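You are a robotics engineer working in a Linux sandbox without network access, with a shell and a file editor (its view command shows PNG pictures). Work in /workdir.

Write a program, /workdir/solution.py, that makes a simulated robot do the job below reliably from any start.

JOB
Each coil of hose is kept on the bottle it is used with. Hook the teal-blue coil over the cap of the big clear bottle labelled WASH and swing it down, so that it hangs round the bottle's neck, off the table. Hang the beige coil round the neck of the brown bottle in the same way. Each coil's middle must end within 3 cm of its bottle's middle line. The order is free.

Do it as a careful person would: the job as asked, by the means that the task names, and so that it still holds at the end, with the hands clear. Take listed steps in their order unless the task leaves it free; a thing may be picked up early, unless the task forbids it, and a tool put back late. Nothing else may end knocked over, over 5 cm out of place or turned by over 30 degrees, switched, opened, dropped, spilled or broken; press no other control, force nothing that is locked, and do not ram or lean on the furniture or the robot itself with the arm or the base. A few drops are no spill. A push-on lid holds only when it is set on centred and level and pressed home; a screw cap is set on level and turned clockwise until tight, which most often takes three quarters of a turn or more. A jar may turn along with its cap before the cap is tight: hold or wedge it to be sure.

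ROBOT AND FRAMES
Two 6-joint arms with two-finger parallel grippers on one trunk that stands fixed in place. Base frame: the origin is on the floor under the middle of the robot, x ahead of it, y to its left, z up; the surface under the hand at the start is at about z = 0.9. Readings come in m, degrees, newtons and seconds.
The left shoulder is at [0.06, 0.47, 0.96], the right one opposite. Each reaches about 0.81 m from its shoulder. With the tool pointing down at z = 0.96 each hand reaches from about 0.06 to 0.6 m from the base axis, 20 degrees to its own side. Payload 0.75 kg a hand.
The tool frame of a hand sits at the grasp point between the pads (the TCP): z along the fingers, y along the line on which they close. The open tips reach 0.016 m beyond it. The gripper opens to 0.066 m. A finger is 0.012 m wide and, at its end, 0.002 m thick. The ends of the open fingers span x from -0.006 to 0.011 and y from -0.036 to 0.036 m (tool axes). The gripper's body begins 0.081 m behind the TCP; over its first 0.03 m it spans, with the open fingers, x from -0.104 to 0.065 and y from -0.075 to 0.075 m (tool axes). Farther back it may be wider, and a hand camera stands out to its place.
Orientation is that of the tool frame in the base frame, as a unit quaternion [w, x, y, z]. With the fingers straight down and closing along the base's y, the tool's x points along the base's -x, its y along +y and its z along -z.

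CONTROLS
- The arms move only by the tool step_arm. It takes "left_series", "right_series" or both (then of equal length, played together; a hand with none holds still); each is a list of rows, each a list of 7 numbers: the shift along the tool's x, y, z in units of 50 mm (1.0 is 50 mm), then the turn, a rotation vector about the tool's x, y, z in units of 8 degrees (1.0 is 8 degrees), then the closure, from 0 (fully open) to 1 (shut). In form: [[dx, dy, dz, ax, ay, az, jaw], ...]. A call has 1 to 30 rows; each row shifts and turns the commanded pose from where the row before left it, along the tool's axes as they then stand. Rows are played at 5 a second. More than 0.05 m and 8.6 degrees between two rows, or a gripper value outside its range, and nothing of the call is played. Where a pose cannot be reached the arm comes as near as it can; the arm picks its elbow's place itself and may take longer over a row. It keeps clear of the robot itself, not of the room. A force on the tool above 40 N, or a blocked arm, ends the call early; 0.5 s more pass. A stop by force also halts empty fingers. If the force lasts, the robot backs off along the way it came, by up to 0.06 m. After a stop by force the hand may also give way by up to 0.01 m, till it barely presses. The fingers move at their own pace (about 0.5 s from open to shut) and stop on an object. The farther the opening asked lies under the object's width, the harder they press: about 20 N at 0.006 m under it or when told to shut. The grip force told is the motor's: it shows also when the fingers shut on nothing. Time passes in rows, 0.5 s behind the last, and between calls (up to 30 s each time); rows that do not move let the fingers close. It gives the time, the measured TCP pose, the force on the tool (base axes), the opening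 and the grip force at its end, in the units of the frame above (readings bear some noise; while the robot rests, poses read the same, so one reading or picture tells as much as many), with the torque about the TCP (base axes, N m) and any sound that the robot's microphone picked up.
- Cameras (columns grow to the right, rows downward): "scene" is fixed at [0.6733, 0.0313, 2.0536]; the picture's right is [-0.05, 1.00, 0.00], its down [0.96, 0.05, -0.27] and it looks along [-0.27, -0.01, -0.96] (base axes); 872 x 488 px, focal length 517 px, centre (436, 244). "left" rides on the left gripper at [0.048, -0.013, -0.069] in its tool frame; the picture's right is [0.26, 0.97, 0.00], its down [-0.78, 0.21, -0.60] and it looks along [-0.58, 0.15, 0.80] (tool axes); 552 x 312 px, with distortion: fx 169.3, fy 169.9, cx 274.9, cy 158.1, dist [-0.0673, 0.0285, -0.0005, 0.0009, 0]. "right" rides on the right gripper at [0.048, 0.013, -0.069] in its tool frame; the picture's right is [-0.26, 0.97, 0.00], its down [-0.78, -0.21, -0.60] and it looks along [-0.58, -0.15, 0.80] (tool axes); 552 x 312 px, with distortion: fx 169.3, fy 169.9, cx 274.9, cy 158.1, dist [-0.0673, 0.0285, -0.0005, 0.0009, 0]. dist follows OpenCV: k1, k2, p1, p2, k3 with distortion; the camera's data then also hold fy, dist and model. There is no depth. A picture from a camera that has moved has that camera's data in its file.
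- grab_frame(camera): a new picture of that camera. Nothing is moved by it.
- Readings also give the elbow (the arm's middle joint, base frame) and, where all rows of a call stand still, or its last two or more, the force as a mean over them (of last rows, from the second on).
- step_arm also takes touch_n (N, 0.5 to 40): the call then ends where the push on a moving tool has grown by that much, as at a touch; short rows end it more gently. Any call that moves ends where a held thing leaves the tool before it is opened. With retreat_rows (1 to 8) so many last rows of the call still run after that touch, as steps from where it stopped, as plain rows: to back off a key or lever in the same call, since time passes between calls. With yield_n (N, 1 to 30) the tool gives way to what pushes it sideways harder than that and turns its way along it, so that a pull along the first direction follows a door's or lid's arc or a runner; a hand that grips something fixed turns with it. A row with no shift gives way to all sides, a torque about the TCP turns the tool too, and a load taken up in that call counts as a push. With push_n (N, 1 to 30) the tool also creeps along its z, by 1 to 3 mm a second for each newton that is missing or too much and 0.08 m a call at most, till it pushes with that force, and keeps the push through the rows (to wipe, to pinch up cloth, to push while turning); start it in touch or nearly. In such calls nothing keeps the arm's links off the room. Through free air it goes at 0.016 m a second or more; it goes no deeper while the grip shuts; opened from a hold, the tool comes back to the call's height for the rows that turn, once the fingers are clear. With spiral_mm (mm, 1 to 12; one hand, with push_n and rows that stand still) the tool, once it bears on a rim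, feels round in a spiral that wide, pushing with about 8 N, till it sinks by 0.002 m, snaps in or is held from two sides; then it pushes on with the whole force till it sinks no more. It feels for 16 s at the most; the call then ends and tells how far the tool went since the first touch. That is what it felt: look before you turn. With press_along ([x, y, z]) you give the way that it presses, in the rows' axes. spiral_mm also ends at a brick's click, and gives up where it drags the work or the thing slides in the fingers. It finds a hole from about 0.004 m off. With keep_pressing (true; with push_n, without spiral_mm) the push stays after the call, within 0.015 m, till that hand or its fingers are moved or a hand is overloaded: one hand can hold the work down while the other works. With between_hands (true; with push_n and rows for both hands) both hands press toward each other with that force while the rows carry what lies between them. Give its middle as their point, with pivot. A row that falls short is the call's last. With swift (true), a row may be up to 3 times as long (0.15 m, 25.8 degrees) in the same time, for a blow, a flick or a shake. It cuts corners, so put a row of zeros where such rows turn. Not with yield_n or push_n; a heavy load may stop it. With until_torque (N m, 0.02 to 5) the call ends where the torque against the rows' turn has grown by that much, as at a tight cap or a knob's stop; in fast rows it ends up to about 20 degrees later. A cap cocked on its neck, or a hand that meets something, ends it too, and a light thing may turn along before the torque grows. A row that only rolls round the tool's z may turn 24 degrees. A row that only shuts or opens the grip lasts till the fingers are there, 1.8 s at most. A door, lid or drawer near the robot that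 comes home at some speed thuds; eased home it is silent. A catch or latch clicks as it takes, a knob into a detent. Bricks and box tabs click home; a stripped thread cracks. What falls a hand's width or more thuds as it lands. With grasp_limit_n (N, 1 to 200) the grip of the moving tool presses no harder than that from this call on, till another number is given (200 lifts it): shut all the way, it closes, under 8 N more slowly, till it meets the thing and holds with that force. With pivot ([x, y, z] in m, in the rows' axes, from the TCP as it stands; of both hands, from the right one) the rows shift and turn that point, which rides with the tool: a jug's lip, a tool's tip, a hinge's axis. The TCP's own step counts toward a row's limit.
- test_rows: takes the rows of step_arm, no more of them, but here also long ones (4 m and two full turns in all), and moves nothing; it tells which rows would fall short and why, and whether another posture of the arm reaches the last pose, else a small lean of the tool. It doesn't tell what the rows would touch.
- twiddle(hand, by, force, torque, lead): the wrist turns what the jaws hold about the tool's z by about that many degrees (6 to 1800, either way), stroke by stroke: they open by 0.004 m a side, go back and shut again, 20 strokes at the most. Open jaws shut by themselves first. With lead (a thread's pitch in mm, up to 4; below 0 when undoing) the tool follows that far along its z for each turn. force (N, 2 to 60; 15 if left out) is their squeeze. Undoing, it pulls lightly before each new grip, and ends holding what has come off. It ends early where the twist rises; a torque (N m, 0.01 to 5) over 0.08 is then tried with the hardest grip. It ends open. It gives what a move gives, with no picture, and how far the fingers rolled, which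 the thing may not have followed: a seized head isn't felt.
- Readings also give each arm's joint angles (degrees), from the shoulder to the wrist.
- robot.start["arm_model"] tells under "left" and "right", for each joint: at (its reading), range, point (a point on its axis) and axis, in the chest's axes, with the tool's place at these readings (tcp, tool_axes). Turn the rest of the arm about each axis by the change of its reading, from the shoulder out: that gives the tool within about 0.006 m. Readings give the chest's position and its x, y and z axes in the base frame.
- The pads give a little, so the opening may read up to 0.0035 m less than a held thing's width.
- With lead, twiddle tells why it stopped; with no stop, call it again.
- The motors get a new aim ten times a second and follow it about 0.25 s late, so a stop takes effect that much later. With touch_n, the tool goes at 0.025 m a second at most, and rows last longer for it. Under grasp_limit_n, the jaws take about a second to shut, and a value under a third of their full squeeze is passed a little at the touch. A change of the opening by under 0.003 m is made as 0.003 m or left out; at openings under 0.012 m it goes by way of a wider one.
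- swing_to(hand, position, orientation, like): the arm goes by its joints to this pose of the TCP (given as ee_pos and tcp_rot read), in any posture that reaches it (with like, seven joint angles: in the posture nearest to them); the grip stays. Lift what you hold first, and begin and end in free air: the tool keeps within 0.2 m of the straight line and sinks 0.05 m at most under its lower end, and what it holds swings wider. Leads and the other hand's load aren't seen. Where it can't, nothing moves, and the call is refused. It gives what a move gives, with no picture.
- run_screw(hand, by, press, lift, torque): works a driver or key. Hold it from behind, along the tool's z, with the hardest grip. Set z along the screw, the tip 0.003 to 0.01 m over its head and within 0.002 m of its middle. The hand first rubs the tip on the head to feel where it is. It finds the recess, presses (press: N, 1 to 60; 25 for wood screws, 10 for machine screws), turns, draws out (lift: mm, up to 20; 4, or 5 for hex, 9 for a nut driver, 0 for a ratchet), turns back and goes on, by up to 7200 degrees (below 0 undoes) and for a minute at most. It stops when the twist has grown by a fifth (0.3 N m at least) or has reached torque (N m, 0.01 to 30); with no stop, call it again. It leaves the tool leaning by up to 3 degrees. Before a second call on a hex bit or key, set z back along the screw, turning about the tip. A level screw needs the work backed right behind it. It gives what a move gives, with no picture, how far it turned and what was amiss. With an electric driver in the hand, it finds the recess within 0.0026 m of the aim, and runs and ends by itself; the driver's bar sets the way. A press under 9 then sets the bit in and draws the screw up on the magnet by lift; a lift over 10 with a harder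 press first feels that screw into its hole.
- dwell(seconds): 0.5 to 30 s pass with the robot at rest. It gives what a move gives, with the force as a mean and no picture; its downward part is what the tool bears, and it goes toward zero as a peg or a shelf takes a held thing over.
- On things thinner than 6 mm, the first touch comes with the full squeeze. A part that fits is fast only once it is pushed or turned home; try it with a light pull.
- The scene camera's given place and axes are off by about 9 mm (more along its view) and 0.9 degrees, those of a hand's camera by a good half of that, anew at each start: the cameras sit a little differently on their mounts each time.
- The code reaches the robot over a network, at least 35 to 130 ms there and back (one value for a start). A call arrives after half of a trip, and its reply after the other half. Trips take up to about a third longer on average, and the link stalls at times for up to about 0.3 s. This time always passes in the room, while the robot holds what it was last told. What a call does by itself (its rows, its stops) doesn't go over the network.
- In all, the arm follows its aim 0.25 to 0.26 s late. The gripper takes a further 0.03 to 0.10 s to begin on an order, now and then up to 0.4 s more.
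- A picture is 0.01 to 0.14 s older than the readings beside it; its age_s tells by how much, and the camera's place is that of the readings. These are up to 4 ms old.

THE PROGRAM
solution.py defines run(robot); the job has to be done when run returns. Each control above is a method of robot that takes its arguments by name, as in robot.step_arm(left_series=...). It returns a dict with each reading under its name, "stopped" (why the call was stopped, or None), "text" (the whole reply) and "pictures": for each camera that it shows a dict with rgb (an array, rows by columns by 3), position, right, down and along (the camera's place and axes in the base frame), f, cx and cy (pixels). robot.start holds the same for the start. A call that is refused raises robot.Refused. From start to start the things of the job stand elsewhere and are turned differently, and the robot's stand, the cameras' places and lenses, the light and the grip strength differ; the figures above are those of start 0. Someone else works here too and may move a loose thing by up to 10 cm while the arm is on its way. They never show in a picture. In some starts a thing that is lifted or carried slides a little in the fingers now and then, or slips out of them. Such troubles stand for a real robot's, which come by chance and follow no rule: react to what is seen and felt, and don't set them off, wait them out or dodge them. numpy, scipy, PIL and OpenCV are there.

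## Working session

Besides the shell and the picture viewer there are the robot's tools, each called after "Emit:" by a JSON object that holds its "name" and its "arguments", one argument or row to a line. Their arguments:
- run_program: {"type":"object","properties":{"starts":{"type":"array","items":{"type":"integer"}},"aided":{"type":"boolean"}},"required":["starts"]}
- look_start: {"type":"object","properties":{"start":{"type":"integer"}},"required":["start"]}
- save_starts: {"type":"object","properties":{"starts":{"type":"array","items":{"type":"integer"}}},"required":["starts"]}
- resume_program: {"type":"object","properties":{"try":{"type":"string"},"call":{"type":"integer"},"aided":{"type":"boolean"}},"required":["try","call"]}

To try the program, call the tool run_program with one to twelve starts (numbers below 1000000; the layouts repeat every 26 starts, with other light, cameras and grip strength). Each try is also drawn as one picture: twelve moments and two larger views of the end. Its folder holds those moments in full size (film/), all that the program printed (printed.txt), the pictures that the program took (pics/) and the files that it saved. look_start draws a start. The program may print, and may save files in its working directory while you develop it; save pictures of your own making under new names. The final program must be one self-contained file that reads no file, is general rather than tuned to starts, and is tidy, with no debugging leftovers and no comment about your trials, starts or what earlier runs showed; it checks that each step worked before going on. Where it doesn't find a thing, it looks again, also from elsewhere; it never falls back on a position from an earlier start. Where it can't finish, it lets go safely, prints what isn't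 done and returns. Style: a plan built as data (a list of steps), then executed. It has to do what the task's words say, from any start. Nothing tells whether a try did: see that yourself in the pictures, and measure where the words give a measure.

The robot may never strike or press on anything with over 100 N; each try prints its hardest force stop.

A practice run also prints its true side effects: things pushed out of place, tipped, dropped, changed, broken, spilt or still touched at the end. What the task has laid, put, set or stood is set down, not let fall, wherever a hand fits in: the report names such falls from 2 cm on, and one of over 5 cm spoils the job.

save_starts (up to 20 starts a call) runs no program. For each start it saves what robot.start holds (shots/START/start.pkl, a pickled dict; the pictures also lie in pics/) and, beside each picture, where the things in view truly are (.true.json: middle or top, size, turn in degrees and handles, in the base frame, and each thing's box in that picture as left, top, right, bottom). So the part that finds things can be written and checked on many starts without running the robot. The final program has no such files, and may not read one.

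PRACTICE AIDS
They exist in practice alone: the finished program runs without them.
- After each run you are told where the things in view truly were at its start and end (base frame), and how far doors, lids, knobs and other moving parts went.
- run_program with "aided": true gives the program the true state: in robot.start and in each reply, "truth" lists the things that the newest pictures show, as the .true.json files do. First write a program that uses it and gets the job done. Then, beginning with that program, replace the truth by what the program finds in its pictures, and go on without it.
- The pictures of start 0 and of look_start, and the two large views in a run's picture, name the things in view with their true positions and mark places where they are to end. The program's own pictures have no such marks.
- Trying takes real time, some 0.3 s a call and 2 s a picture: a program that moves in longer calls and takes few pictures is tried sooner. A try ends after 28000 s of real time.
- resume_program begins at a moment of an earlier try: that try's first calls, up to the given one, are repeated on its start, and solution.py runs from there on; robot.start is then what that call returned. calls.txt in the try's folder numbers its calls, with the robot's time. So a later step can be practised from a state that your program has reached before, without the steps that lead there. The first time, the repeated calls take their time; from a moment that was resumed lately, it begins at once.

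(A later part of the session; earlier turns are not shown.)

```bash
cd /workdir; cat src/p3_arm.py src/p4_room.py
```

```text
# ---------------------------------------------------------------- the arm

UPPER_ARM, FOREARM, HAND = 0.3058, 0.3, 0.1997
FLANGE = np.array([[0.0, 0, 1], [0, 1, 0], [-1, 0, 0]])
JOINT_LOW = np.array([-125, -60, 16, -165, 12, -167]) * DEG
JOINT_HIGH = np.array([125, 78, 150, 165, 120, 167]) * DEG
JOINT_LAG = np.array([0.25, 0.6, 0.35, 0.2, 0.2, 0.2]) * DEG    # how far friction keeps a joint behind its aim
FULL_OPENING = 0.066
WALL_WIDTHS = (0.008, 0.03)                                    # openings that mean a coil's wall is held

# A finger's sections in the tool frame: z, least and greatest x, inner and outer face from the pad.
FINGER = np.array([(0.0165, -0.0015, 0.0082, 0.0, 0.001), (0.004, -0.006, 0.011, 0.001, 0.0065),
                   (-0.008, -0.01, 0.013, 0.002, 0.012), (-0.02, -0.014, 0.016, 0.003, 0.017),
                   (-0.032, -0.018, 0.022, 0.004, 0.023), (-0.044, -0.022, 0.027, 0.005, 0.025),
                   (-0.056, -0.026, 0.028, 0.005, 0.026), (-0.068, -0.028, 0.028, 0.005, 0.027)])
# The rest of the hand as balls: x, y, z and radius.
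HAND_BALLS = np.vstack([grid([-0.033, 0, 0.033], np.linspace(-0.075, 0.075, 7), [-0.081], [0]),
                        grid([-0.033, 0.033], [-0.075, 0.075], [-0.112], [0]),
                        grid([-0.105], [-0.022, 0.022], [-0.0955], [0]),
                        grid([-0.115], [-0.022, 0.022], [-0.131], [0]),
                        grid([0.054], [-0.012, 0.012], [-0.078, -0.1], [0.015]),
                        [(-0.088, 0, -0.122, 0.028), (-0.05, 0, -0.125, 0.025),
                         (0, 0, -0.13, 0.04), (0, 0, -0.165, 0.04)]])
# The arm as balls: the share of the way from wrist (0) over elbow (1) to shoulder (2), and radius.
ARM_BALLS = np.array([(0, 0.045), (0.15, 0.045), (0.3, 0.045), (0.45, 0.04), (0.6, 0.035), (0.75, 0.04),
                      (0.88, 0.05), (1, 0.05), (1.3, 0.05)])
FINGER_POINTS = 10 * len(FINGER)


def finger_points(opening, side):
    return np.array([(x, side * (opening / 2 + y), z) for z, low, high, inner, outer in FINGER
                     for x, y in ((low, inner), (high, inner), (low, outer), (high, outer), ((low + high) / 2, outer))])


@cache
def hand_balls(opening):
    fingers = np.vstack([finger_points(opening, side) for side in (-1, 1)])
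    return np.vstack([np.c_[fingers, np.zeros(len(fingers))], HAND_BALLS])


def finger_outline(eye):
    """Points and outward normals along the edges of the open fingers, seen from `eye` in the tool frame."""
    points, normals = [], []
    for side in (-1, 1):
        upper, lower = np.array([0.0082, side * 0.0332, 0.0164]), np.array([-0.0015, side * 0.0327, 0.0156])
        for start, edge, share in ((upper, 0.028 * np.array([0.2, side * 0.44, -1]), np.linspace(0.06, 1, 20)),
                                   (upper, lower - upper, np.linspace(0.25, 0.75, 6)),
                                   (lower, 0.04 * np.array([-0.343, side * 0.09, -1]), np.linspace(0.06, 1, 20))):
            normal = unit(np.cross(edge, start - eye))
            normal *= np.sign(normal @ (start - [0, side * 0.037, -0.004]))
            points.extend(start + share[:, None] * edge)
            normals.extend([normal] * len(share))
    return np.array(points), np.array(normals)


def true_mount(view):
    """The hand camera's pose on the tool, from a picture of the open fingers posed in the tool frame."""
    def measure(at, reach):
        points, normals = finger_outline((at.inverse() @ view.pose).p)
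        points, normals = at.carry(points), normals @ at.R.T
        return points, normals, view.pixel_size(points), *view.edges(points, normals, is_dark, darkness, reach)

    darkness = (-1 / 3,) * 3
    moves = shifts(*[np.linspace(-0.016, 0.016, 13)] * 3)
    score = filling(view, is_dark, darkness, *finger_outline(view.pose.p), moves, 0.0025)
    fingers = settle(measure, moves[np.argmax(score - 200 * np.sum(moves.p ** 2, 1))],
                     [0.01] * 3 + [0.007] * 3, (10, 10, 6, 4, 3, 3))
    return fingers.pose.inverse() @ view.pose if fingers.support > 0.6 else view.pose


class Arm:
    """One arm with its gripper and camera. Tool poses are best guesses of the truth: the readings,
    put right by what the camera has last shown of their tilt and height."""

    def __init__(self, robot, side):
        self.robot, self.side, self.reading = robot, side, robot.start
        self.shoulder = np.add(robot.start["chest position"], robot.start["arm_model"][side]["point"][1])
        self.skew, self.lift = np.eye(3), 0.0
        self.home = self.aim = self.joints
        self.heading = np.zeros(6)
        self.asked_opening = FULL_OPENING
        self.held = None    # pose of the coil in the tool frame, its x axis toward the fingers
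        self.eye = View(robot.start["pictures"][side])
        self.given_mount = self.eye.pose = self.read_tool.inverse() @ self.eye.pose
        self.eye.pose = true_mount(self.eye)

    @property
    def read_tool(self):
        w, x, y, z = self.reading[f"{self.side}_tcp_rot"]
        return Pose(np.array(self.reading[f"{self.side}_ee_pos"]), Rotation.from_quat([x, y, z, w]).as_matrix())

    @property
    def tool(self):
        return self._put_right(self.read_tool)

    @property
    def joints(self):
        return self.joints_for(self.tool)

    @property
    def opening(self):
        return round(self.reading[f"{self.side}_finger_gap"], 3)

    @property
    def grips_wall(self):
        return self.asked_opening == 0 and WALL_WIDTHS[0] < self.opening < WALL_WIDTHS[1]

    def _put_right(self, read):
        return Pose(read.p + self.lift * UP, read.R @ self.skew)

    def _chain(self, joints):
        q = np.moveaxis(joints, -1, 0)
        upper = about(2, q[0]) @ about(1, q[1] - np.pi / 2)
        fore = upper @ about(1, q[2])
        hand = fore @ about(0, q[3]) @ about(1, q[4]) @ about(0, q[5])
        elbow = self.shoulder + UPPER_ARM * upper[..., 0]
        wrist = elbow + FOREARM * fore[..., 0]
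        return elbow, wrist, Pose(wrist + HAND * hand[..., 0], hand @ FLANGE)

    def tool_at(self, joints):
        return self._put_right(self._chain(joints)[2])

    def joints_for(self, tool):
        """Elbow-up joint angles; a pose out of reach gives a straight elbow."""
        axes = tool.R @ self.skew.T
        x, y, z = np.moveaxis(tool.p - self.lift * UP - HAND * axes[..., 2] - self.shoulder, -1, 0)
        out = np.hypot(x, y)
        yaw = np.arctan2(y, x)
        bend = np.arccos(np.clip((out ** 2 + z ** 2 - UPPER_ARM ** 2 - FOREARM ** 2) / (2 * UPPER_ARM * FOREARM), -1, 1))
        lean = np.arctan2(out, z) - np.arctan2(FOREARM * np.sin(bend), UPPER_ARM + FOREARM * np.cos(bend))
        m = np.swapaxes(about(2, yaw) @ about(1, lean + bend - np.pi / 2), -1, -2) @ axes @ FLANGE.T
        return np.stack([yaw, lean, bend, np.arctan2(m[..., 1, 0], -m[..., 2, 0]),
                         np.arccos(np.clip(m[..., 0, 0], -1, 1)), np.arctan2(m[..., 0, 1], m[..., 0, 2])], -1)

    def balls(self, joints, opening, held=None):
        """Centres and radii of balls that stand for the fingers, the hand, a held coil and the arm, in this order."""
        elbow, wrist, read = self._chain(joints)
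        hand = hand_balls(opening)
        if held is not None:
            hand = np.vstack([hand, np.c_[held.carry(COIL_LINE), np.full(len(COIL_LINE), 0.011)]])
        share = ARM_BALLS[:, :1]
        links = (wrist[..., None, :] + np.minimum(share, 1) * (elbow - wrist)[..., None, :]
                 + np.maximum(share - 1, 0) * (self.shoulder - elbow)[..., None, :])
        return np.concatenate([self._put_right(read).carry(hand[:, :3]), links], -2), np.r_[hand[:, 3], ARM_BALLS[:, 1]]

    def sight(self, opening, held=None):
        """The hand camera in the tool frame, with what the fingers and a held coil cover."""
        view = copy(self.eye)
        view.hidden = np.zeros_like(view.hidden)
        for side in (-1, 1):
            points = finger_points(opening, side)
            for first in range(0, len(points) - 5, 5):
                view.hide(points[first:first + 10], 3)
        if held is not None:
            sections = held.carry(about(2, np.linspace(0, 2 * np.pi, 25)).dot(COIL_CORNERS.T).swapaxes(1, 2))
            for pair in zip(sections[:-1], sections[1:]):
                view.hide(np.vstack(pair), 2)
        return view

    def view(self):
        view = View(self.robot.grab_frame(camera=self.side)["pictures"][self.side], self.eye.white)
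        view.pose = self._put_right(view.pose @ self.given_mount.inverse()) @ self.eye.pose
        view.hidden = self.sight(self.opening).hidden
        return view

    def level(self, seen, rest):
        """Learn the readings' tilt and height from a thing that stands upright at the height `rest`.
        Gives the thing's pose as it follows from them."""
        tool, fix = self.tool, turn_between(seen.axis, UP)
        place = tool.p + fix @ (seen.p - tool.p)
        self.skew = self.skew @ tool.R.T @ fix @ tool.R
        self.lift += rest - place[2]
        return Pose(np.r_[place[:2], rest])

    def _play(self, rows):
        jaw = 1 - self.asked_opening / FULL_OPENING
        for first in range(0, len(rows), 30):
            series = [[*map(float, row), jaw] for row in rows[first:first + 30]]
            self.reading = self.robot.step_arm(**{f"{self.side}_series": series})
            if self.reading["stopped"] or "out of reach" in self.reading["text"]:
                self.aim, self.heading = self.joints, np.zeros(6)
                raise Setback(f"the {self.side} arm ended its move early: {self.reading['stopped'] or 'out of reach'}")
            if self.held is not None and not self.grips_wall:
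                raise Setback(f"the coil has left the {self.side} hand")

    def set_opening(self, opening):
        self.asked_opening = opening
        self._play(np.zeros((3, 6)))

    def _follow(self, path, pace):
        """Play a joint path, each joint led by its friction in the way that it turns."""
        path = np.vstack([self.joints, path])
        path = np.vstack([np.linspace(a, b, 2 + int(np.abs(b - a).max() / (0.3 * DEG)))
                          for a, b in zip(path[:-1], path[1:])])
        aims = [self.aim]
        for step in np.diff(path, axis=0):
            heading = np.clip(self.heading + step / (0.15 * DEG), -1, 1)
            aims.append(aims[-1] + step + JOINT_LAG * (heading - self.heading))
            self.heading = heading
        aims = np.array(aims)
        aims[:, 2] = np.maximum(aims[:, 2], 8 * DEG)
        tools = self._chain(aims)[2]
        steps = tools[:-1].inverse() @ tools[1:]
        effort = np.max([np.linalg.norm(steps.p, axis=1) / 0.045, np.linalg.norm(turn_vector(steps.R), axis=1) / (8 * DEG),
                         np.abs(np.diff(aims, axis=0)).max(1) / (10 * DEG)], 0)
        covered = np.r_[0, np.cumsum(effort)]
        time = np.linspace(0, 1, 3 + int(1.5 * covered[-1] / pace))
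        aims = np.stack([np.interp(covered[-1] * time ** 2 * (3 - 2 * time), covered, q) for q in aims.T], 1)
        tools = self._chain(aims)[2]
        steps = tools[:-1].inverse() @ tools[1:]
        self.aim = aims[-1]
        self._play(np.c_[steps.p / 0.05, turn_vector(steps.R) / (8 * DEG)])

    def move(self, path, pace=1.0, tolerance=0.004):
        """Follow a joint path, then make up what the soft joints have left of it."""
        goal = self.tool_at(path[-1])
        self._follow(path, pace)
        for _ in range(3):
            miss = self.tool.inverse() @ goal
            if length(miss.p) < tolerance and length(turn_vector(miss.R)) < 1.5 * DEG:
                return
            self._follow(path[-1:], pace)
        if length(self.tool.p - goal.p) > 0.012:
            raise Setback(f"the {self.side} hand does not get to its place")

    def glide(self, *goals, tolerance=0.002):
        """Take the tool slowly, in straight lines, through these poses."""
        legs = zip((self.tool, *goals[:-1]), goals)
        path = np.vstack([self.joints_for(between(a, b, 6)) for a, b in legs])
        slack = 5 * DEG
        if np.any((path < JOINT_LOW - slack) | (path > JOINT_HIGH + slack)):
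            raise Setback(f"the {self.side} arm cannot reach the next pose")
        self.move(path, 0.3, tolerance)


# ---------------------------------------------------------------- the room

SCENE_SLACK = (0.01, 0.01, 0.002, 0.02, 0.02, 0.001)
HAND_SLACK = (0.012, 0.012, 0.008, 0.06, 0.06, 0.001)
GRIP_SLACK = (0.006, 0.006, 0.006, 0.15, 0.15, 0.001)
PINCH = np.array([0.003, 0.0, 0.006])    # where the pads meet a coil's wall, in the tool frame
SAFE_Z = BENCH_Z + max(bottle.top for bottle in BOTTLES) + 0.025
CLUTTER_HEIGHT, CLUTTER_CELL, CLUTTER_CORNER = 0.09, 0.01, np.array([0.0, -0.8])
TOO_COSTLY = 30.0


def squeeze(gap, margin):
    """The cost of a gap narrower than its margin: mild at first, forbidding near a touch."""
    lack = np.maximum(1 - gap / margin, 0)
    return 4 * lack ** 2 + 1000 * np.maximum(lack - 0.7, 0) ** 2


class Room:
    """What is known of the things on the bench. A coil in a hand belongs to that arm instead."""

    def __init__(self, robot, arms):
        self.robot, self.arms = robot, arms
        self.poses = {}
        self.measured = set()        # things whose pose comes from a hand camera
        self.overseen = set()        # things that the scene camera has seen where they now are
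        self.scene_turn = np.eye(3)  # what puts the scene camera's axes right
        self.farthest = 0.0          # how deep into the bench the job's things have lain
        self.strange = np.zeros(robot.start["pictures"]["scene"]["rgb"].shape[:2], np.float32)
        self.clutter = np.zeros((100, 160), np.float32)

    def forget(self, thing):
        self.poses.pop(thing, None)
        self.measured.discard(thing)
        self.overseen.discard(thing)

    def without(self, thing):
        other = copy(self)
        other.poses = {key: pose for key, pose in self.poses.items() if key is not thing}
        return other

    def seats(self, thing):
        """Poses that the thing would have round the neck of a bottle."""
        return [Pose(self.poses[b].p + b.seat * UP) for b in BOTTLES if b in self.poses and thing in COILS]

    def hangs(self, coil, bottle):
        if coil not in self.poses or bottle not in self.poses:
            return False
        offset = self.poses[coil].p - self.poses[bottle].p
        return length(offset[:2]) < 0.024 and abs(offset[2] - bottle.seat) < 0.025

    def survey(self, carried=None, anchor=None):
        """Bring the poses up to date by the scene camera. The anchor is a thing that a hand camera
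        has just measured; the scene camera is put right by it. Gives the things that have moved."""
        view = View(self.robot.grab_frame(camera="scene")["pictures"]["scene"])
        view.pose = Pose(view.pose.p, self.scene_turn @ view.pose.R)
        self._hide_arms(view)
        if anchor:
            self._aim_scene_camera(view, anchor)
        moved = [thing for thing in BOTTLES + COILS if thing not in (carried, anchor) and self._update(view, thing)]
        self._map_clutter(view)
        return moved

    def _hide_arms(self, view):
        ways = np.vstack([np.eye(3), -np.eye(3)])
        for arm in self.arms:
            centres, radii = arm.balls(arm.joints, arm.opening, arm.held)
            skin = centres[:, None] + radii[:, None, None] * ways
            hand = len(hand_balls(arm.opening))
            for piece in (skin[:FINGER_POINTS], skin[FINGER_POINTS:hand], skin[-len(ARM_BALLS):-1], skin[-2:]):
                view.hide(piece.reshape(-1, 3), 3)
            for ball in skin[hand:-len(ARM_BALLS)]:
                view.hide(ball, 2)

    def _aim_scene_camera(self, view, anchor):
        seen = seek(view, anchor, self.poses[anchor], 0.05, SCENE_SLACK)
        if seen.score > SURE and seen.shown > 0.5:
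            given, true = (pose.p + anchor.top * pose.axis for pose in (seen.pose, self.poses[anchor]))
            fix = turn_between(unit(given - view.pose.p), unit(true - view.pose.p))
            self.scene_turn = fix @ self.scene_turn
            view.pose = Pose(view.pose.p, fix @ view.pose.R)
            for thing in self.poses.keys() - self.measured:
                self.poses[thing] = self.poses[thing].shifted((true - given) * [1, 1, 0])

    def _update(self, view, thing):
        before = self.poses.get(thing)
        seen = locate(view, thing, before, SCENE_SLACK, self.seats(thing))
        if seen is None:
            missing = thing in self.overseen and view.share_shown(before.carry(thing.marks)) > 0.9
            if missing:
                self.forget(thing)
            return missing
        place = seen.p + thing.seen_at * (seen.axis - UP)
        if abs(place[2] - thing.rest) < 0.02:
            place[2] = thing.rest
        moved = before is None or length(place - before.p) > 0.02
        if moved or thing not in self.measured:
            self.forget(thing)
            self.poses[thing] = Pose(place)
            self.farthest = max(self.farthest, place[0])
        self.overseen.add(thing)
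        return moved

    def _map_clutter(self, view):
        """Whatever is not bare bench in the scene picture counts as a low obstacle."""
        for thing, pose in self.poses.items():
            view.hide(pose.carry(np.vstack([ring_points(0.064, 16, z) for z in (-0.013, thing.top)])), 3)
        smooth = cv2.GaussianBlur(view.rgb, (0, 0), 2)
        self.strange = np.where(view.hidden, self.strange, smooth.min(2) < 0.6).astype(np.float32)
        cells = np.stack(np.indices(self.clutter.shape), -1) * CLUTTER_CELL + CLUTTER_CORNER
        taken = view.sample(self.strange, view.project(np.insert(cells, 2, BENCH_Z, axis=2)))
        self.clutter = cv2.GaussianBlur(cv2.dilate(taken, np.ones((3, 3))), (0, 0), 1)

    def clutter_at(self, places):
        return map_coordinates(self.clutter, np.moveaxis(places[..., :2] - CLUTTER_CORNER, -1, 0) / CLUTTER_CELL, order=1)

    def measure(self, arm, thing, view):
        """Take the thing's pose from a hand camera's view. Tells whether it showed there."""
        seen = locate(view, thing, self.poses.get(thing), HAND_SLACK, self.seats(thing))
        if seen is None:
            return False
        stands = seen.lean < 12 * DEG and abs(seen.p[2] - thing.rest) < 0.025
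        if not stands and thing in BOTTLES:
            return False
        close = length(seen.p + thing.top * UP - view.pose.p) < 0.27
        if not stands:
            self.poses[thing] = Pose(seen.p, turn_between(UP, seen.axis))
        else:
            self.poses[thing] = arm.level(seen, thing.rest) if close else Pose(np.r_[seen.p[:2], thing.rest])
        self.farthest = max(self.farthest, seen.p[0])
        if close:
            self.measured.add(thing)
        return True

    def hazard(self, arm, joints, opening, held=None, near=()):
        """The cost of how close postures come to things; to those in `near` they are meant to."""
        centres, radii = arm.balls(joints, opening, held)
        height = centres[..., 2] - radii - BENCH_Z
        cost = squeeze(np.minimum(height[..., :FINGER_POINTS].min(-1) + 0.018, height[..., FINGER_POINTS:].min(-1)), 0.02)
        for thing, pose in self.poses.items():
            gap = (thing.distance((centres - pose.p) @ pose.R) - radii).min(-1)
            cost += squeeze(gap, 0.008 if thing in near else 0.035)
        sunk = self.clutter_at(centres) * np.clip(1 - height / CLUTTER_HEIGHT, 0, 1)
        beyond = np.maximum(centres[..., 0] + radii - self.farthest - 0.03, 0) * ramp(height, 0.03, 0.09)
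        return cost + 10 * sunk.max(-1) ** 2 + (beyond.max(-1) / 0.035) ** 2


def measure_in_hand(arm, coil, view):
    """Find how the coil sits in the fingers, and leave it out of the view from here on."""
    pinch = arm.tool @ Pose(PINCH)
    turns = turn(grid(np.arange(-42, 43, 7), np.arange(-28, 29, 7), np.arange(-21, 22, 7)) * DEG)
    before = arm.tool @ arm.held
    turns = before.R @ turns @ before.R.T
    best = best_move(view, coil, before, Pose(pinch.p - turns @ pinch.p, turns))
    seen = max((fit(view, coil, pose, GRIP_SLACK) for pose in (before, best)), key=lambda sighting: sighting.score)
    if seen.score < SURE or coil.distance((seen.pose.inverse() @ pinch).p) > 0.015:
        raise Setback(f"the {coil.name} does not show in the hand")
    x, y, _ = (seen.pose.inverse() @ pinch).p
    arm.held = arm.tool.inverse() @ seen.pose @ Pose(np.zeros(3), about(2, np.arctan2(y, x)))
    view.hidden = arm.sight(arm.opening, arm.held).hidden
```

```bash
cd /workdir; cat src/p5_plan.py src/p6_job.py
```

```text
# ---------------------------------------------------------------- choosing poses and paths

GRASP_OPENING, GRIP_OPENING, RELEASE_GAIN = 0.04, 0.015, 0.008
TIP_GAP = 0.003     # between the fingertips and the bench at a grasp
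HOVER = 0.05        # height over the grasp from which the hand goes straight down
JOINT_EASE = np.array([15, 15, 22, 15, 25, 12]) * DEG
OVER, HOOKED, SWINGING, SEATED = range(4)


def strain(joints):
    """The cost of a posture near the ends of the joints' ranges."""
    spare = np.minimum(joints - JOINT_LOW, JOINT_HIGH - joints)
    return np.sum(4 * np.maximum(1 - spare / JOINT_EASE, 0) ** 2 + 100 * (spare < 0), -1) + 0.15 * joints[..., 3] ** 2


def cheapest(quick_cost, further_cost, chunk=64):
    """Index and sum of the least costs; the further one is worked out only where it can matter."""
    order = np.argsort(quick_cost)
    best, least = order[0], np.inf
    for first in range(0, len(order), chunk):
        batch = order[first:first + chunk]
        if quick_cost[batch[0]] >= min(least, 2 * TOO_COSTLY):
            break
        total = quick_cost[batch] + further_cost(batch)
        if total.min() < least:
            best, least = batch[np.argmin(total)], total.min()
    return best, least


def spins(step):
    angles = np.arange(0, 360, step) * DEG
    return Pose(np.zeros((len(angles), 3)), about(2, angles))


def pairings(outer, inner):
    """Every pose of `outer` followed by every one of `inner`, along the first batch dimension."""
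    product_ = outer[(slice(None),) + (None,) * (inner.p.ndim - 1)] @ inner
    return Pose(product_.p.reshape(-1, *inner.p.shape[1:]), product_.R.reshape(-1, *inner.R.shape[1:]))


def wall_grip(side, pitch, splay):
    """The tool in a coil's frame, one finger inside the ring and one outside, on the x axis.
    It is pitched along the wall, and splayed outward where the arm would not reach otherwise."""
    axes = about(1, splay) @ np.array([[0, side, 0], [side, 0, 0], [0, 0, -1]]) @ about(1, pitch)
    middle = PINCH * [1, 1, 0]
    tips = np.vstack([finger_points(GRASP_OPENING, s)[:5] for s in (-1, 1)]) - middle
    depth = ((tips @ axes[2]).min() + COIL_REST - TIP_GAP) / axes[2, 2]
    return Pose([COIL_RADIUS, 0, 0] - axes @ (middle + depth * UP), axes)


@cache
def swings(bottle):
    """Ways to hook a coil over the cap and swing it down: its four poses over the bottle's foot,
    with the fingers on the x axis, and their costs. It ends a little toward the fingers, which
    leaves them room beside the cap."""
    tilt, raised, offset = grid(np.array([20, 12]) * DEG, np.array([0, -60, 60, -120, 120]) * DEG,
                                [0.002, 0.005, 0.008, 0.012]).T
    hooked = tilt[:, None] * np.c_[np.sin(raised), -np.cos(raised), 0 * tilt]
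    seated = np.outer(offset / COIL_RADIUS, [0, 1, 0])
    dip, ahead = COIL_RADIUS * np.sin(tilt), np.maximum(offset, 0.006)
    seat = bottle.seat + 0.005 + 1.1 * offset
    hook = np.maximum(seat + offset + dip + 0.004, bottle.top - 0.025)
    keys = [(ahead, bottle.top + dip + 0.032, hooked), (ahead, hook, hooked),
            ((ahead + offset) / 2, (hook + seat) / 2, (hooked + seated) / 2), (offset, seat, seated)]
    poses = Pose(np.stack([np.c_[x, 0 * x, z] for x, z, _ in keys], 1), np.stack([turn(v) for *_, v in keys], 1))
    return poses, 1.5 * (tilt < 15 * DEG) + 0.6 * raised ** 2 + (offset / 0.012) ** 2


def choose_swing(room, arm, held, bottle, step=10):
    """The best way to hang a coil that sits so in the hand, in the bottle's frame, and its cost."""
    poses, costs = swings(bottle)
    sight = arm.sight(GRIP_OPENING, held)
    costs = costs + 3 * (1 - sight.share_shown((held @ poses[:, OVER].inverse()).carry(bottle.marks)))
    poses = pairings(spins(step), poses)
    joints = arm.joints_for(room.poses[bottle] @ poses @ held.inverse())
    best, cost = cheapest(np.tile(costs, 360 // step) + strain(joints).max(1),
                          lambda batch: room.hazard(arm, joints[batch], GRIP_OPENING + RELEASE_GAIN, near=[bottle]).max(1))
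    return poses[best], cost


@dataclass
class Grasp:
    arm: Arm
    tool: Pose      # in the coil's frame
    held: Pose      # how the coil is expected to sit in the hand
    swing: Pose     # and how it would then be hung
    cost: float


def choose_grasp(room, coil, bottle):
    """The best arm and grip for taking the coil and hanging it. A grip that cannot hang it comes
    last: it can still bring the coil to a better place."""
    options = []
    for arm in room.arms:
        sight = arm.sight(GRASP_OPENING)
        for side, pitch, splay in grid([-1, 1], np.array([-48, -40, -30, -15, 0, 15, 24, 32, 39]) * DEG,
                                       np.array([0, 10, 20, 30]) * DEG):
            tools = spins(10) @ wall_grip(side, pitch, splay)
            down = room.poses[coil] @ tools
            joints = np.stack([arm.joints_for(down), arm.joints_for(down.shifted(HOVER * UP))], 1)
            shown = sight.share_shown(tools[0].shifted(0.6 * HOVER * UP).inverse().carry(coil.marks))
            best, cost = cheapest(strain(joints).max(1) + (splay / (8 * DEG)) ** 2 + 4 * (1 - shown) ** 2 + pitch ** 2,
                                  lambda batch: room.hazard(arm, joints[batch], GRASP_OPENING, near=[coil]).max(1), 12)
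            if cost < TOO_COSTLY:
                options.append(Grasp(arm, tools[best], wall_grip(side, pitch, 0.4 * splay).inverse(), None, cost))
    if not options:
        raise Setback(f"no hand can get at the {coil.name}")

    def hanging_cost(batch):
        grasp = options[batch[0]]
        grasp.swing, cost = choose_swing(room.without(coil), grasp.arm, grasp.held, bottle, 15)
        return np.array([min(cost, TOO_COSTLY)])

    return options[cheapest(np.array([grasp.cost for grasp in options]), hanging_cost, 1)[0]]


def lowest(arm, joints, opening, held):
    centres, radii = arm.balls(joints, opening, held)
    return (centres[..., 2] - radii)[..., :-len(ARM_BALLS)].min(-1)


def vantage(room, arm, bottle, around, doubt):
    """Joint angles, near the tool pose `around` and safely high, from which both the hand's camera
    and the scene camera see the cap, even if it is `doubt` away from where it is thought to be."""
    span, tilts = np.linspace(-0.09, 0.09, 7), np.array([-30, -15, 0, 15, 30]) * DEG
    moves = grid(span, span, [0, 0.02, 0.045], tilts, tilts)
    tools = Pose(around.p + moves[:, :3], turn(np.c_[moves[:, 3:], 0 * moves[:, 0]]) @ around.R)
    joints = arm.joints_for(tools)
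    marks = room.poses[bottle].carry(np.vstack([bottle.marks, bottle.marks * [1 + doubt / 0.025, 1 + doubt / 0.025, 1]]))
    shown = arm.sight(arm.opening, arm.held).share_shown(tools.inverse().carry(marks))
    cap = marks.mean(0)
    skyward = unit(np.array(room.robot.start["pictures"]["scene"]["position"]) - cap)

    def further(batch):
        centres, radii = arm.balls(joints[batch], arm.opening, arm.held)
        aside = (np.linalg.norm(np.cross(centres - cap, skyward), axis=-1) - radii).min(-1)
        return (room.hazard(arm, joints[batch], arm.opening, arm.held) + 400 * doubt * ramp(aside, 0.05, 0)
                + 100 * (lowest(arm, joints[batch], arm.opening, arm.held) < SAFE_Z))

    best, cost = cheapest(strain(joints) + 25 * (1 - shown) + np.sum((moves / [0.07, 0.07, 0.05, 0.4, 0.4]) ** 2, 1), further)
    if cost > 2 * TOO_COSTLY:
        raise Setback(f"the {arm.side} hand cannot get a look at the {bottle.name}")
    return joints[best]


def choose_berth(room, arm, toward):
    """A tool pose that lays the held coil on bare bench, as near to the place `toward` as can be."""
    places = grid(np.arange(0.3, room.farthest + 0.02, 0.025), np.arange(-0.45, 0.46, 0.025), [BENCH_Z + COIL_REST + 0.002])
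    skirt = places[:, None] + ring_points(0.075, 12)
    costs = 20 * room.clutter_at(skirt).max(1) + np.linalg.norm(places[:, :2] - toward[:2], axis=1) / 0.05
    for thing, pose in room.poses.items():
        costs += squeeze(thing.distance((skirt - pose.p) @ pose.R).min(1), 0.05)
    tools = pairings(Pose(places, np.tile(np.eye(3), (len(places), 1, 1))), spins(15) @ arm.held.inverse())
    joints = np.stack([arm.joints_for(tools), arm.joints_for(tools.shifted(HOVER * UP))], 1)
    best, cost = cheapest(np.repeat(costs, 24) + strain(joints).max(1),
                          lambda batch: room.hazard(arm, joints[batch], GRASP_OPENING).max(1))
    if cost > 2 * TOO_COSTLY:
        raise Setback("there is no free place to lay the coil down")
    return tools[best]


def route(room, arm, start, end, near=()):
    """A joint path in three legs: up till the hand is above the caps, across, and down.
    Up and down it keeps as straight as the arm's reach and the things about let it."""
    opening, held = arm.opening, arm.held
    ends = np.array([start, end])
    tools, bottoms = arm.tool_at(ends), lowest(arm, ends, opening, held)
    depths = np.maximum(SAFE_Z - bottoms, 0)
    tops = ends - np.outer(depths / np.linalg.norm(tools.p - arm.shoulder, axis=1), np.eye(6)[1])
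    up, down = np.ceil(depths / 0.025).astype(int)
    across = 1 + int(np.abs(tops[1] - tops[0]).max() / (12 * DEG) + length(tools.p[1] - tools.p[0]) / 0.06)
    knots = np.cumsum([0, up + 1e-6, across, down + 1e-6])

    def along(*values):
        return make_interp_spline(knots, np.array(values), k=1)(np.arange(up + across + down + 1))

    path = along(start, *tops, end)
    floor, firm = along(min(bottoms[0], SAFE_Z), SAFE_Z, SAFE_Z, min(bottoms[1], SAFE_Z))[1:-1], along(1, 0, 0, 1)[1:-1] ** 2
    line, axes = along(*tools.p[[0, 0, 1, 1]])[1:-1], along(*tools.R[[0, 0, 1, 1]])[1:-1]

    def cost(joints):
        tool = arm.tool_at(joints)
        tilt = 0 if held is None else np.maximum((tool @ held).lean - 25 * DEG, 0)
        return (room.hazard(arm, joints, opening, held, near) + 0.3 * strain(np.clip(joints, JOINT_LOW, JOINT_HIGH))
                + (np.maximum(floor - lowest(arm, joints, opening, held), 0) / 0.006) ** 2
                + (firm + 0.03) * np.sum((tool.p - line)[..., :2] ** 2, -1) / 0.015 ** 2
                + firm * np.sum((tool.R - axes) ** 2, (-1, -2)) / 0.2 ** 2 + (tilt / (10 * DEG)) ** 2)

    def objective(flat):
        path[1:-1] = flat.reshape(-1, 6)
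        costs = cost(path[1:-1] + 1e-4 * np.eye(7, 6, -1)[:, None])
        steps = np.diff(path, axis=0) * stiffness
        slope = (costs[1:] - costs[0]).T / 1e-4 - 2 * stiffness * np.diff(steps, axis=0)
        return costs[0].sum() + np.sum(steps ** 2), slope.ravel()

    stiffness = np.array([14, 14, 10, 7, 7, 5])
    if len(path) > 2:
        bounds = list(zip(JOINT_LOW, JOINT_HIGH)) * (len(path) - 2)
        path[1:-1] = minimize(objective, path[1:-1].ravel(), jac=True, method="L-BFGS-B", bounds=bounds,
                              options={"maxiter": 150, "maxfun": 250}).x.reshape(-1, 6)
    hazards = room.hazard(arm, np.linspace(path[:-1], path[1:], 3), opening, held, near)
    if hazards.max() > max(TOO_COSTLY, 1.2 * hazards[0, 0] + 5):
        raise Setback(f"the {arm.side} arm finds no clear way")
    return path[:up + 1], path[up + 1:up + across + 1], path[up + across + 1:]


# ---------------------------------------------------------------- the job

LOOKOUTS = np.array([(15, 0, 70, 0, 85, 0), (55, 0, 70, 0, 85, 0), (45, -8, 76, 0, 108, 0)]) * DEG  # of the right arm


class Job:
    """The steps. Each takes the coil and its bottle, and raises Setback if it has not worked."""

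    def __init__(self, robot):
        self.arms = [Arm(robot, side) for side in ("left", "right")]
        self.room = Room(robot, self.arms)
        self.grasp = self.swing = None
        self.tries_in_this_grip = 0

    def _travel(self, joints, near=(), stay_high=False):
        legs = route(self.room, self.arm, self.arm.joints, joints, near)
        self.arm.move(np.vstack(legs[:2] if stay_high else legs))

    def _use(self, arm):
        if arm is not self.arm:
            self.park()
            self.arm = arm

    def _look(self, coil, target=None, needed=True):
        """Measure a held coil and the target by the hand's camera, and see that nothing has moved."""
        arm, room = self.arm, self.room
        carried = None if arm.held is None else coil
        before, seen = room.poses.get(target), False
        if carried or target:
            view = arm.view()
            if carried:
                measure_in_hand(arm, coil, view)
            seen = target and room.measure(arm, target, view)
        moved = room.survey(carried, target if seen else None)
        if seen and length(room.poses[target].p - before.p) > 0.05:
            moved.append(target)
        if moved:
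            raise Setback(f"the {moved[0].name} is no longer where it was")
        if target and needed and not seen:
            room.forget(target)
            raise Setback(f"the {target.name} does not show in the hand's camera")

    def _clear(self, tool, opening, near):
        """These tool poses, if the arm can take them without touching anything."""
        joints = self.arm.joints_for(tool)
        if np.max(self.room.hazard(self.arm, joints, opening, near=[near])) > TOO_COSTLY:
            raise Setback(f"the {self.arm.side} hand has no room by the {near.name}")
        return tool

    def _over_coil(self, coil, height):
        pose = self.room.poses[coil]
        return self._clear((pose @ self.grasp.tool).shifted(height * pose.axis), GRASP_OPENING, coil)

    def _hanging(self, bottle, key):
        return self._clear(self.room.poses[bottle] @ self.swing[key] @ self.arm.held.inverse(), self.arm.opening, bottle)

    def find(self, coil, bottle):
        """Look by the scene camera, and by the hands' cameras for what it does not show."""
        carried = None if self.arm.held is None else coil
        lookouts = list(product([self.arm] if carried else self.arms, LOOKOUTS))
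        self.room.survey(carried)
        while missing := [thing for thing in (bottle, coil) if thing not in self.room.poses and thing is not carried]:
            if not lookouts:
                raise Setback(f"the {missing[0].name} is not to be seen")
            arm, joints = lookouts.pop(0)
            self._use(arm)
            self._travel(joints * [-np.sign(arm.shoulder[1]), 1, 1, 1, 1, 1])
            view = arm.view()
            view.hidden = arm.sight(arm.opening, arm.held).hidden
            for thing in missing:
                self.room.measure(arm, thing, view)
            self.room.survey(carried)

    def gauge(self, coil, bottle):
        """Measure the bottle from close above; that also puts the scene camera right."""
        if bottle not in self.room.measured:
            grasp = choose_grasp(self.room, coil, bottle)
            self._use(grasp.arm)
            self.arm.set_opening(GRASP_OPENING)
            over = self.room.poses[bottle] @ grasp.swing[OVER] @ grasp.held.inverse()
            self._travel(vantage(self.room, self.arm, bottle, over, 0.025))
            self._look(coil, bottle)

    def approach(self, coil, bottle):
        self.grasp = choose_grasp(self.room, coil, bottle)
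        self._use(self.grasp.arm)
        self.arm.set_opening(GRASP_OPENING)
        for stay_high in (True, False):
            self._travel(self.arm.joints_for(self._over_coil(coil, HOVER)), [coil], stay_high)
            self._look(coil, None if stay_high else coil)

    def take(self, coil, bottle):
        """Straddle the coil's wall and shut the fingers on it."""
        arm = self.arm
        if length(arm.tool.p - self._over_coil(coil, HOVER).p) > 0.012:
            arm.glide(self._over_coil(coil, HOVER))
        arm.glide(self._over_coil(coil, 0.03))
        self._look(coil, coil)
        for height in (0.01, 0):
            arm.glide(self._over_coil(coil, height))
        arm.set_opening(0)
        if not arm.grips_wall:
            arm.set_opening(GRASP_OPENING)
            raise Setback(f"the fingers have missed the {coil.name}")
        arm.held, self.tries_in_this_grip = self.grasp.held, 0
        self.room.forget(coil)

    def lift(self, coil, bottle):
        self.arm.glide(self.arm.tool.shifted(HOVER * UP), tolerance=0.008)
        self._look(coil)

    def carry(self, coil, bottle):
        """Bring the coil over its bottle and measure both."""
        self.tries_in_this_grip += 1
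        self.swing, cost = choose_swing(self.room, self.arm, self.arm.held, bottle)
        if cost > TOO_COSTLY:
            self.tries_in_this_grip = TRIES_IN_A_GRIP
            raise Setback(f"the {coil.name} cannot be hung in this grip")
        self._travel(vantage(self.room, self.arm, bottle, self._hanging(bottle, OVER), 0.008))
        self._look(coil, bottle)

    def hook(self, coil, bottle):
        """Lower the tilted coil till its low side is behind the cap."""
        for key in (OVER, HOOKED):
            self.arm.glide(self._hanging(bottle, key))
            self._look(coil, bottle if key == OVER else None, needed=False)

    def swing_down(self, coil, bottle):
        self.arm.glide(self._hanging(bottle, SWINGING), self._hanging(bottle, SEATED))

    def let_go(self, coil, bottle):
        """Open just enough, and draw the fingers out the way they came."""
        arm = self.arm
        way_out = [self._hanging(bottle, key) for key in (SWINGING, HOOKED, OVER)]
        arm.held = None
        arm.set_opening(arm.opening + RELEASE_GAIN + 0.002)
        arm.glide(*way_out, tolerance=0.008)
        arm.set_opening(FULL_OPENING)
        self.room.poses[coil] = Pose(self.room.poses[bottle].p + bottle.seat * UP)
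        if not self.room.measure(arm, coil, arm.view()):
            self.room.forget(coil)

    def park(self, coil=None, bottle=None):
        if np.abs(self.arm.joints - self.arm.home).max() > 5 * DEG:
            self._travel(self.arm.home, COILS + BOTTLES)

    def verify(self, coil, bottle):
        if coil not in self.room.overseen:
            self.room.survey()
        if coil not in self.room.overseen:
            self.room.forget(coil)
        self.find(coil, bottle)
        if not self.room.hangs(coil, bottle):
            raise Setback(f"the {coil.name} does not hang on the {bottle.name}")

    def back_off(self, coil, bottle):
        """Go straight up from wherever the hand is."""
        rising = route(self.room, self.arm, self.arm.joints, self.arm.joints, COILS + BOTTLES)[0]
        if len(rising) > 1:
            self.arm.move(rising, 0.6, 0.01)

    def lay_down(self, coil, bottle):
        """Put the held coil on the bench, near its bottle, where either hand can take it anew."""
        arm = self.arm
        berth = choose_berth(self.room, arm, self.room.poses.get(bottle, arm.tool).p)
        self._travel(arm.joints_for(berth.shifted(HOVER * UP)))
        for height in (0.012, 0):
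            arm.glide(berth.shifted(height * UP))
        arm.held = None
        arm.set_opening(GRASP_OPENING)
        arm.glide(berth.shifted(HOVER * UP), tolerance=0.008)

    def remedy(self, give_up):
        """The actions that take a coil's task up again after a setback, or wind it up safely."""
        if not self.arm.grips_wall:
            self.arm.held = None
        if self.arm.held is None:
            return (Job.back_off,) + ((Job.park,) if give_up else TAKE + HANG + FINISH)
        if self.tries_in_this_grip < TRIES_IN_A_GRIP and not give_up:
            return (Job.back_off, Job.find) + HANG + FINISH
        return (Job.back_off, Job.lay_down, Job.park) + (() if give_up else TAKE + HANG + FINISH)


TAKE = (Job.find, Job.gauge, Job.approach, Job.take, Job.lift)
HANG = (Job.carry, Job.hook, Job.swing_down, Job.let_go)
FINISH = (Job.park, Job.verify)
TRIES_IN_A_GRIP, SETBACKS_FOR_A_COIL = 4, 12


@dataclass(frozen=True)
class Step:
    action: callable
    coil: Thing
    bottle: Thing


def make_plan():
    """Hang one coil after the other, then see that both still hang."""
    return ([Step(action, *pair) for pair in PAIRS for action in TAKE + HANG + FINISH]
            + [Step(Job.verify, *pair) for pair in PAIRS])


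def execute(job, plan, refused):
    pending, setbacks = list(plan), Counter()
    while pending:
        step = pending.pop(0)
        if step.action in TAKE[1:] + HANG and job.room.hangs(step.coil, step.bottle):
            continue
        try:
            step.action(job, step.coil, step.bottle)
        except (Setback, refused) as setback:
            print(f"{step.action.__name__}: {setback}")
            setbacks[step.coil] += 1
            excess_ = setbacks[step.coil] - SETBACKS_FOR_A_COIL
            remedy = job.remedy(excess_ >= 0) if excess_ < 4 else ()
            pending = ([Step(action, step.coil, step.bottle) for action in remedy]
                       + list(dropwhile(lambda later: later.coil is step.coil, pending)))


def run(robot):
    job = Job(robot)
    execute(job, make_plan(), robot.Refused)
    for coil, bottle in PAIRS:
        if job.room.hangs(coil, bottle):
            offset = length((job.room.poses[coil].p - job.room.poses[bottle].p)[:2])
            print(f"Done: the {coil.name} hangs on the {bottle.name}, {1000 * offset:.0f} mm from its middle line.")
        else:
            print(f"Not done: the {coil.name} does not hang on the {bottle.name}.")
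```

```bash
cd /workdir; cat src/dev.py; cat tmp/all.py; cat tmp/viz.py; ls runs; ls tmp
```

```text
# ================= development harness
import pickle, time, traceback, json
np.set_printoptions(suppress=True, linewidth=250)
_LOG = open("dev.txt", "w")
_S = dict(n=0, truth=None, job=None, views=[], calls=[], t=0)
def _p(*a): print(*a, file=_LOG, flush=True)
def _mm(v): return np.round(np.asarray(v) * 1000, 1).tolist()
def _true(thing, near):
    name = {TEAL_COIL: "tied hose coil", BEIGE_COIL: "tied hose coil", WASH_BOTTLE: "bottle cap", BROWN_BOTTLE: "bottle cap"}[thing]
    c = [t for t in _S["truth"] or [] if t["name"] == name]
    return min(c, key=lambda t: length(np.array(t["centre"]) - near), default=None)
def _err(thing, pose):
    p = pose.p + {WASH_BOTTLE: 0.199, BROWN_BOTTLE: 0.213}.get(thing, 0) * pose.axis
    t = _true(thing, p)
    return f"at {np.round(p, 3).tolist()} lean {pose.lean / DEG:.1f}" + (f" ERR {_mm(p - t['centre'])} truetilt {t['tilt']}" if t else "")
class _Robot:
    def __init__(s, r): s.r = r; s.start = r.start; s.Refused = r.Refused
    def grab_frame(s, camera):
        o = s.r.grab_frame(camera=camera); _S["truth"] = o.get("truth") or _S["truth"]; _S["pic"] = o["pictures"][camera]; _S["n"] += 1; _S["cam"] = camera
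        return o
    def step_arm(s, **k):
        o = s.r.step_arm(**k); h = list(k)[0].split("_")[0]; _S["t"] = o["time_s"]
        a = [x for x in _S["job"].arms if x.side == h][0]
        _S["calls"].append(dict(side=h, rows=k[h + "_series"], aim=a.aim.copy(), heading=a.heading.copy(), r={x: y for x, y in o.items() if x not in ("pictures", "truth")}))
        ex = [l for l in o["text"].split("\n") if not l.startswith(("left_", "right_", "chest", "time", "left joints allow", "right joints allow"))]
        _p(f"      call {h} t={o['time_s']} rows={len(k[h + '_series'])} p={o[h + '_ee_pos']} F={length(o[h + '_wrist_force']):.0f} gap={o[h + '_finger_gap']}", ex or "")
        return o
_fit0, _locate0, _mih0, _measure0, _move0, _survey0, _cg0, _cs0 = fit, locate, measure_in_hand, Room.measure, Arm.move, Room.survey, choose_grasp, choose_swing
def _rec(view, thing, pose, tag):
    _S["views"].append(dict(n=_S["n"], cam=_S["cam"], pic=_S["pic"], pose=(view.pose.p, view.pose.R), white=view.white, hidden=np.packbits(view.hidden), thing=thing.name,
                            seen=None if pose is None else (pose.p, pose.R), tag=tag, truth=_S["truth"], t=_S["t"]))
def fit(view, thing, pose, slack):
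    o = _fit0(view, thing, pose, slack); _S.setdefault("fits", []).append(o); return o
def _best():
    f = max(_S.get("fits") or [None], key=lambda f: f.score if f else 0); _S["fits"] = []
    return (f"score {f.score:.2f} (sup {f.support:.2f} shown {f.shown:.2f} n {f.count})" if f else "nofit")
def locate(view, thing, guess, slack, elsewhere=()):
    _S["fits"] = []; o = _locate0(view, thing, guess, slack, elsewhere); b = _best(); _rec(view, thing, o, "locate")
    if _S["cam"] != "scene" or o is None or guess is None or length(o.p - guess.p) > 0.012:
        _p(f"    pic{_S['n']} {_S['cam']} {thing.name}: {b}", _err(thing, o) if o is not None else "NOT FOUND")
    return o
def measure_in_hand(arm, coil, view):
    _S["fits"] = []; h0 = arm.held; hid = view.hidden
    try: _mih0(arm, coil, view)
    finally:
        v = copy(view); v.hidden = hid; _rec(v, coil, arm.tool @ arm.held, "hand")
        _p(f"    pic{_S['n']} in hand: {_best()} {_err(coil, arm.tool @ arm.held)} change {_mm(arm.held.p - h0.p)} {np.round(turn_vector(h0.R.T @ arm.held.R) / DEG, 1)} pinch {_mm((arm.held.inverse() @ Pose(PINCH)).p)}")
def _measure(s, arm, thing, view):
    o = _measure0(s, arm, thing, view)
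    if o: _p(f"      -> {_err(thing, s.poses[thing])} skew {np.round(turn_vector(arm.skew) / DEG, 1)} lift {arm.lift * 1000:.1f}")
    return o
def _move(s, path, pace=1.0, tolerance=0.004):
    try: _move0(s, path, pace, tolerance)
    finally: _p(f"     move miss {_mm(s.tool.p - s.tool_at(path[-1]).p)} q {np.round(s.joints / DEG)}")
def choose_grasp(room, coil, bottle):
    g = _cg0(room, coil, bottle); t = g.tool; a = np.arctan2(t.p[1], t.p[0]); R = about(2, -a) @ t.R
    _p(f"    grasp {g.arm.side} side{np.sign(R[0,1]):+.0f} pitch{np.degrees(np.arctan2(t.R[2,0],-t.R[2,2])):+.0f} splay{np.degrees(np.arcsin(abs(t.R[2,1]))):.0f} a{a/DEG:+.0f} cost{g.cost:.1f}")
    return g
def choose_swing(room, arm, held, bottle, step=10):
    sw, c = _cs0(room, arm, held, bottle, step)
    if step == 10: _p(f"    swing cost {c:.1f} tilt {sw[0].lean / DEG:.0f} up {(sw[0].R.T @ UP)[:2].round(2)} off {length(sw.p[3, :2]) * 1000:.0f}")
    return sw, c
Room.measure, Arm.move = _measure, _move
def _wrap(f):
    def g(job, coil=None, bottle=None):
        _p(f"== {f.__name__} {coil.name if coil else ''} t={_S['t']} cpu={time.process_time() - _S['c0']:.0f}")
        try: return f(job, coil, bottle)
        except Setback as e: _p("!! SETBACK", e); raise
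    g.__name__ = f.__name__
    return g
for _n, _f in list(vars(Job).items()):
    if callable(_f) and not _n.startswith("_") and _n != "remedy": setattr(Job, _n, _wrap(_f))
TAKE, HANG, FINISH = (tuple(getattr(Job, f.__name__) for f in x) for x in (TAKE, HANG, FINISH))
_init0, _run0 = Job.__init__, run
def _init(s, robot): _init0(s, robot); _S["job"] = s; _p("mounts", [_mm(a.eye.pose.p - a.given_mount.p) for a in s.arms])
Job.__init__ = _init
def run(robot):
    _S["c0"] = time.process_time()
    try: _run0(_Robot(robot))
    except Exception: traceback.print_exc(); _p(traceback.format_exc())
    pickle.dump(dict(views=_S["views"], calls=_S["calls"]), open("dev.pkl", "wb"))
exec(open('tmp/lib1.py').read()); exec(''.join(open(f'src/{n}.py').read() for n in('p1_geometry','p2_vision','p3_arm','p4_room','p5_plan'))); exec(open('tmp/viz.py').read())
import time
np.set_printoptions(suppress=True,linewidth=200)
class Rb:
    def __init__(s,k): s.start,s.T=load(k)
    def grab_frame(s,camera): return s.start
def truthposes(T):
    cs=sorted([t for t in T if 'coil' in t['name']],key=lambda t:-t['centre'][1])+[[t for t in T if t['name']==n][0] for n in('media bottle','reagent bottle')]
    return {th:Pose(np.r_[c['centre'][:2],th.rest]) for th,c in zip(COILS+BOTTLES,cs)}
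def descr(g):
    t=g.tool; a=np.arctan2(t.p[1],t.p[0]); R=about(2,-a)@t.R
    return f"{g.arm.side} side{np.sign(R[0,1]):+.0f} pitch{np.degrees(np.arctan2(t.R[2,0],-t.R[2,2])):+.0f} splay{np.degrees(np.arcsin(abs(t.R[2,1]))):.0f} a{a/DEG:+.0f} cost{g.cost:.1f}"
def overlay(view,items,scale=2,crop=None):
    im=np.clip(view.rgb*215,0,255).astype(np.uint8)[...,::-1].copy()
    im[view.hidden>0]=(im[view.hidden>0]*0.6+np.array([60,0,60])).astype(np.uint8)
    im=cv2.resize(im,None,fx=scale,fy=scale,interpolation=cv2.INTER_CUBIC)
    for th,pose in items:
        for part in th.parts:
            P,N=view.outline(part.surface,pose)
            if not len(P): continue
            off,sh=view.edges(P,N,part.colour,part.contrast,3)
            ok=np.abs(off/view.pixel_size(P))<1.5
            for uv,o,s_ in zip(view.project(P),ok,sh):
                if s_ and np.abs(uv).max()<3000: cv2.circle(im,tuple(np.round(((uv+.5)*scale-.5)*16).astype(int).tolist()),14,(0,255,0) if o else (0,0,255),-1,cv2.LINE_AA,4)
    if crop is not None:
        uv,h=crop; im=cv2.getRectSubPix(im,(int(2*h*scale),)*2,(float(uv[0]*scale),float(uv[1]*scale)))
    return im
def sheet(ims,n,name='tmp/a.png'):
    ims=list(ims)
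    while len(ims)%n: ims.append(ims[0]*0)
    cv2.imwrite(name,np.vstack([np.hstack(ims[i:i+n]) for i in range(0,len(ims),n)]))
003_start7
004_start5
005_start5
006_start5
007_start11
007_start3
008_start5
a.png
all.py
b.png
c0.png
c13.png
expl.py
fing.py
fm.npy
kin.py
lib0.py
lib1.py
m0.png
m12.png
m18.png
m24.png
m6.png
mont.py
o1.txt
o2.txt
sheet.py
t.py
viz.py
```

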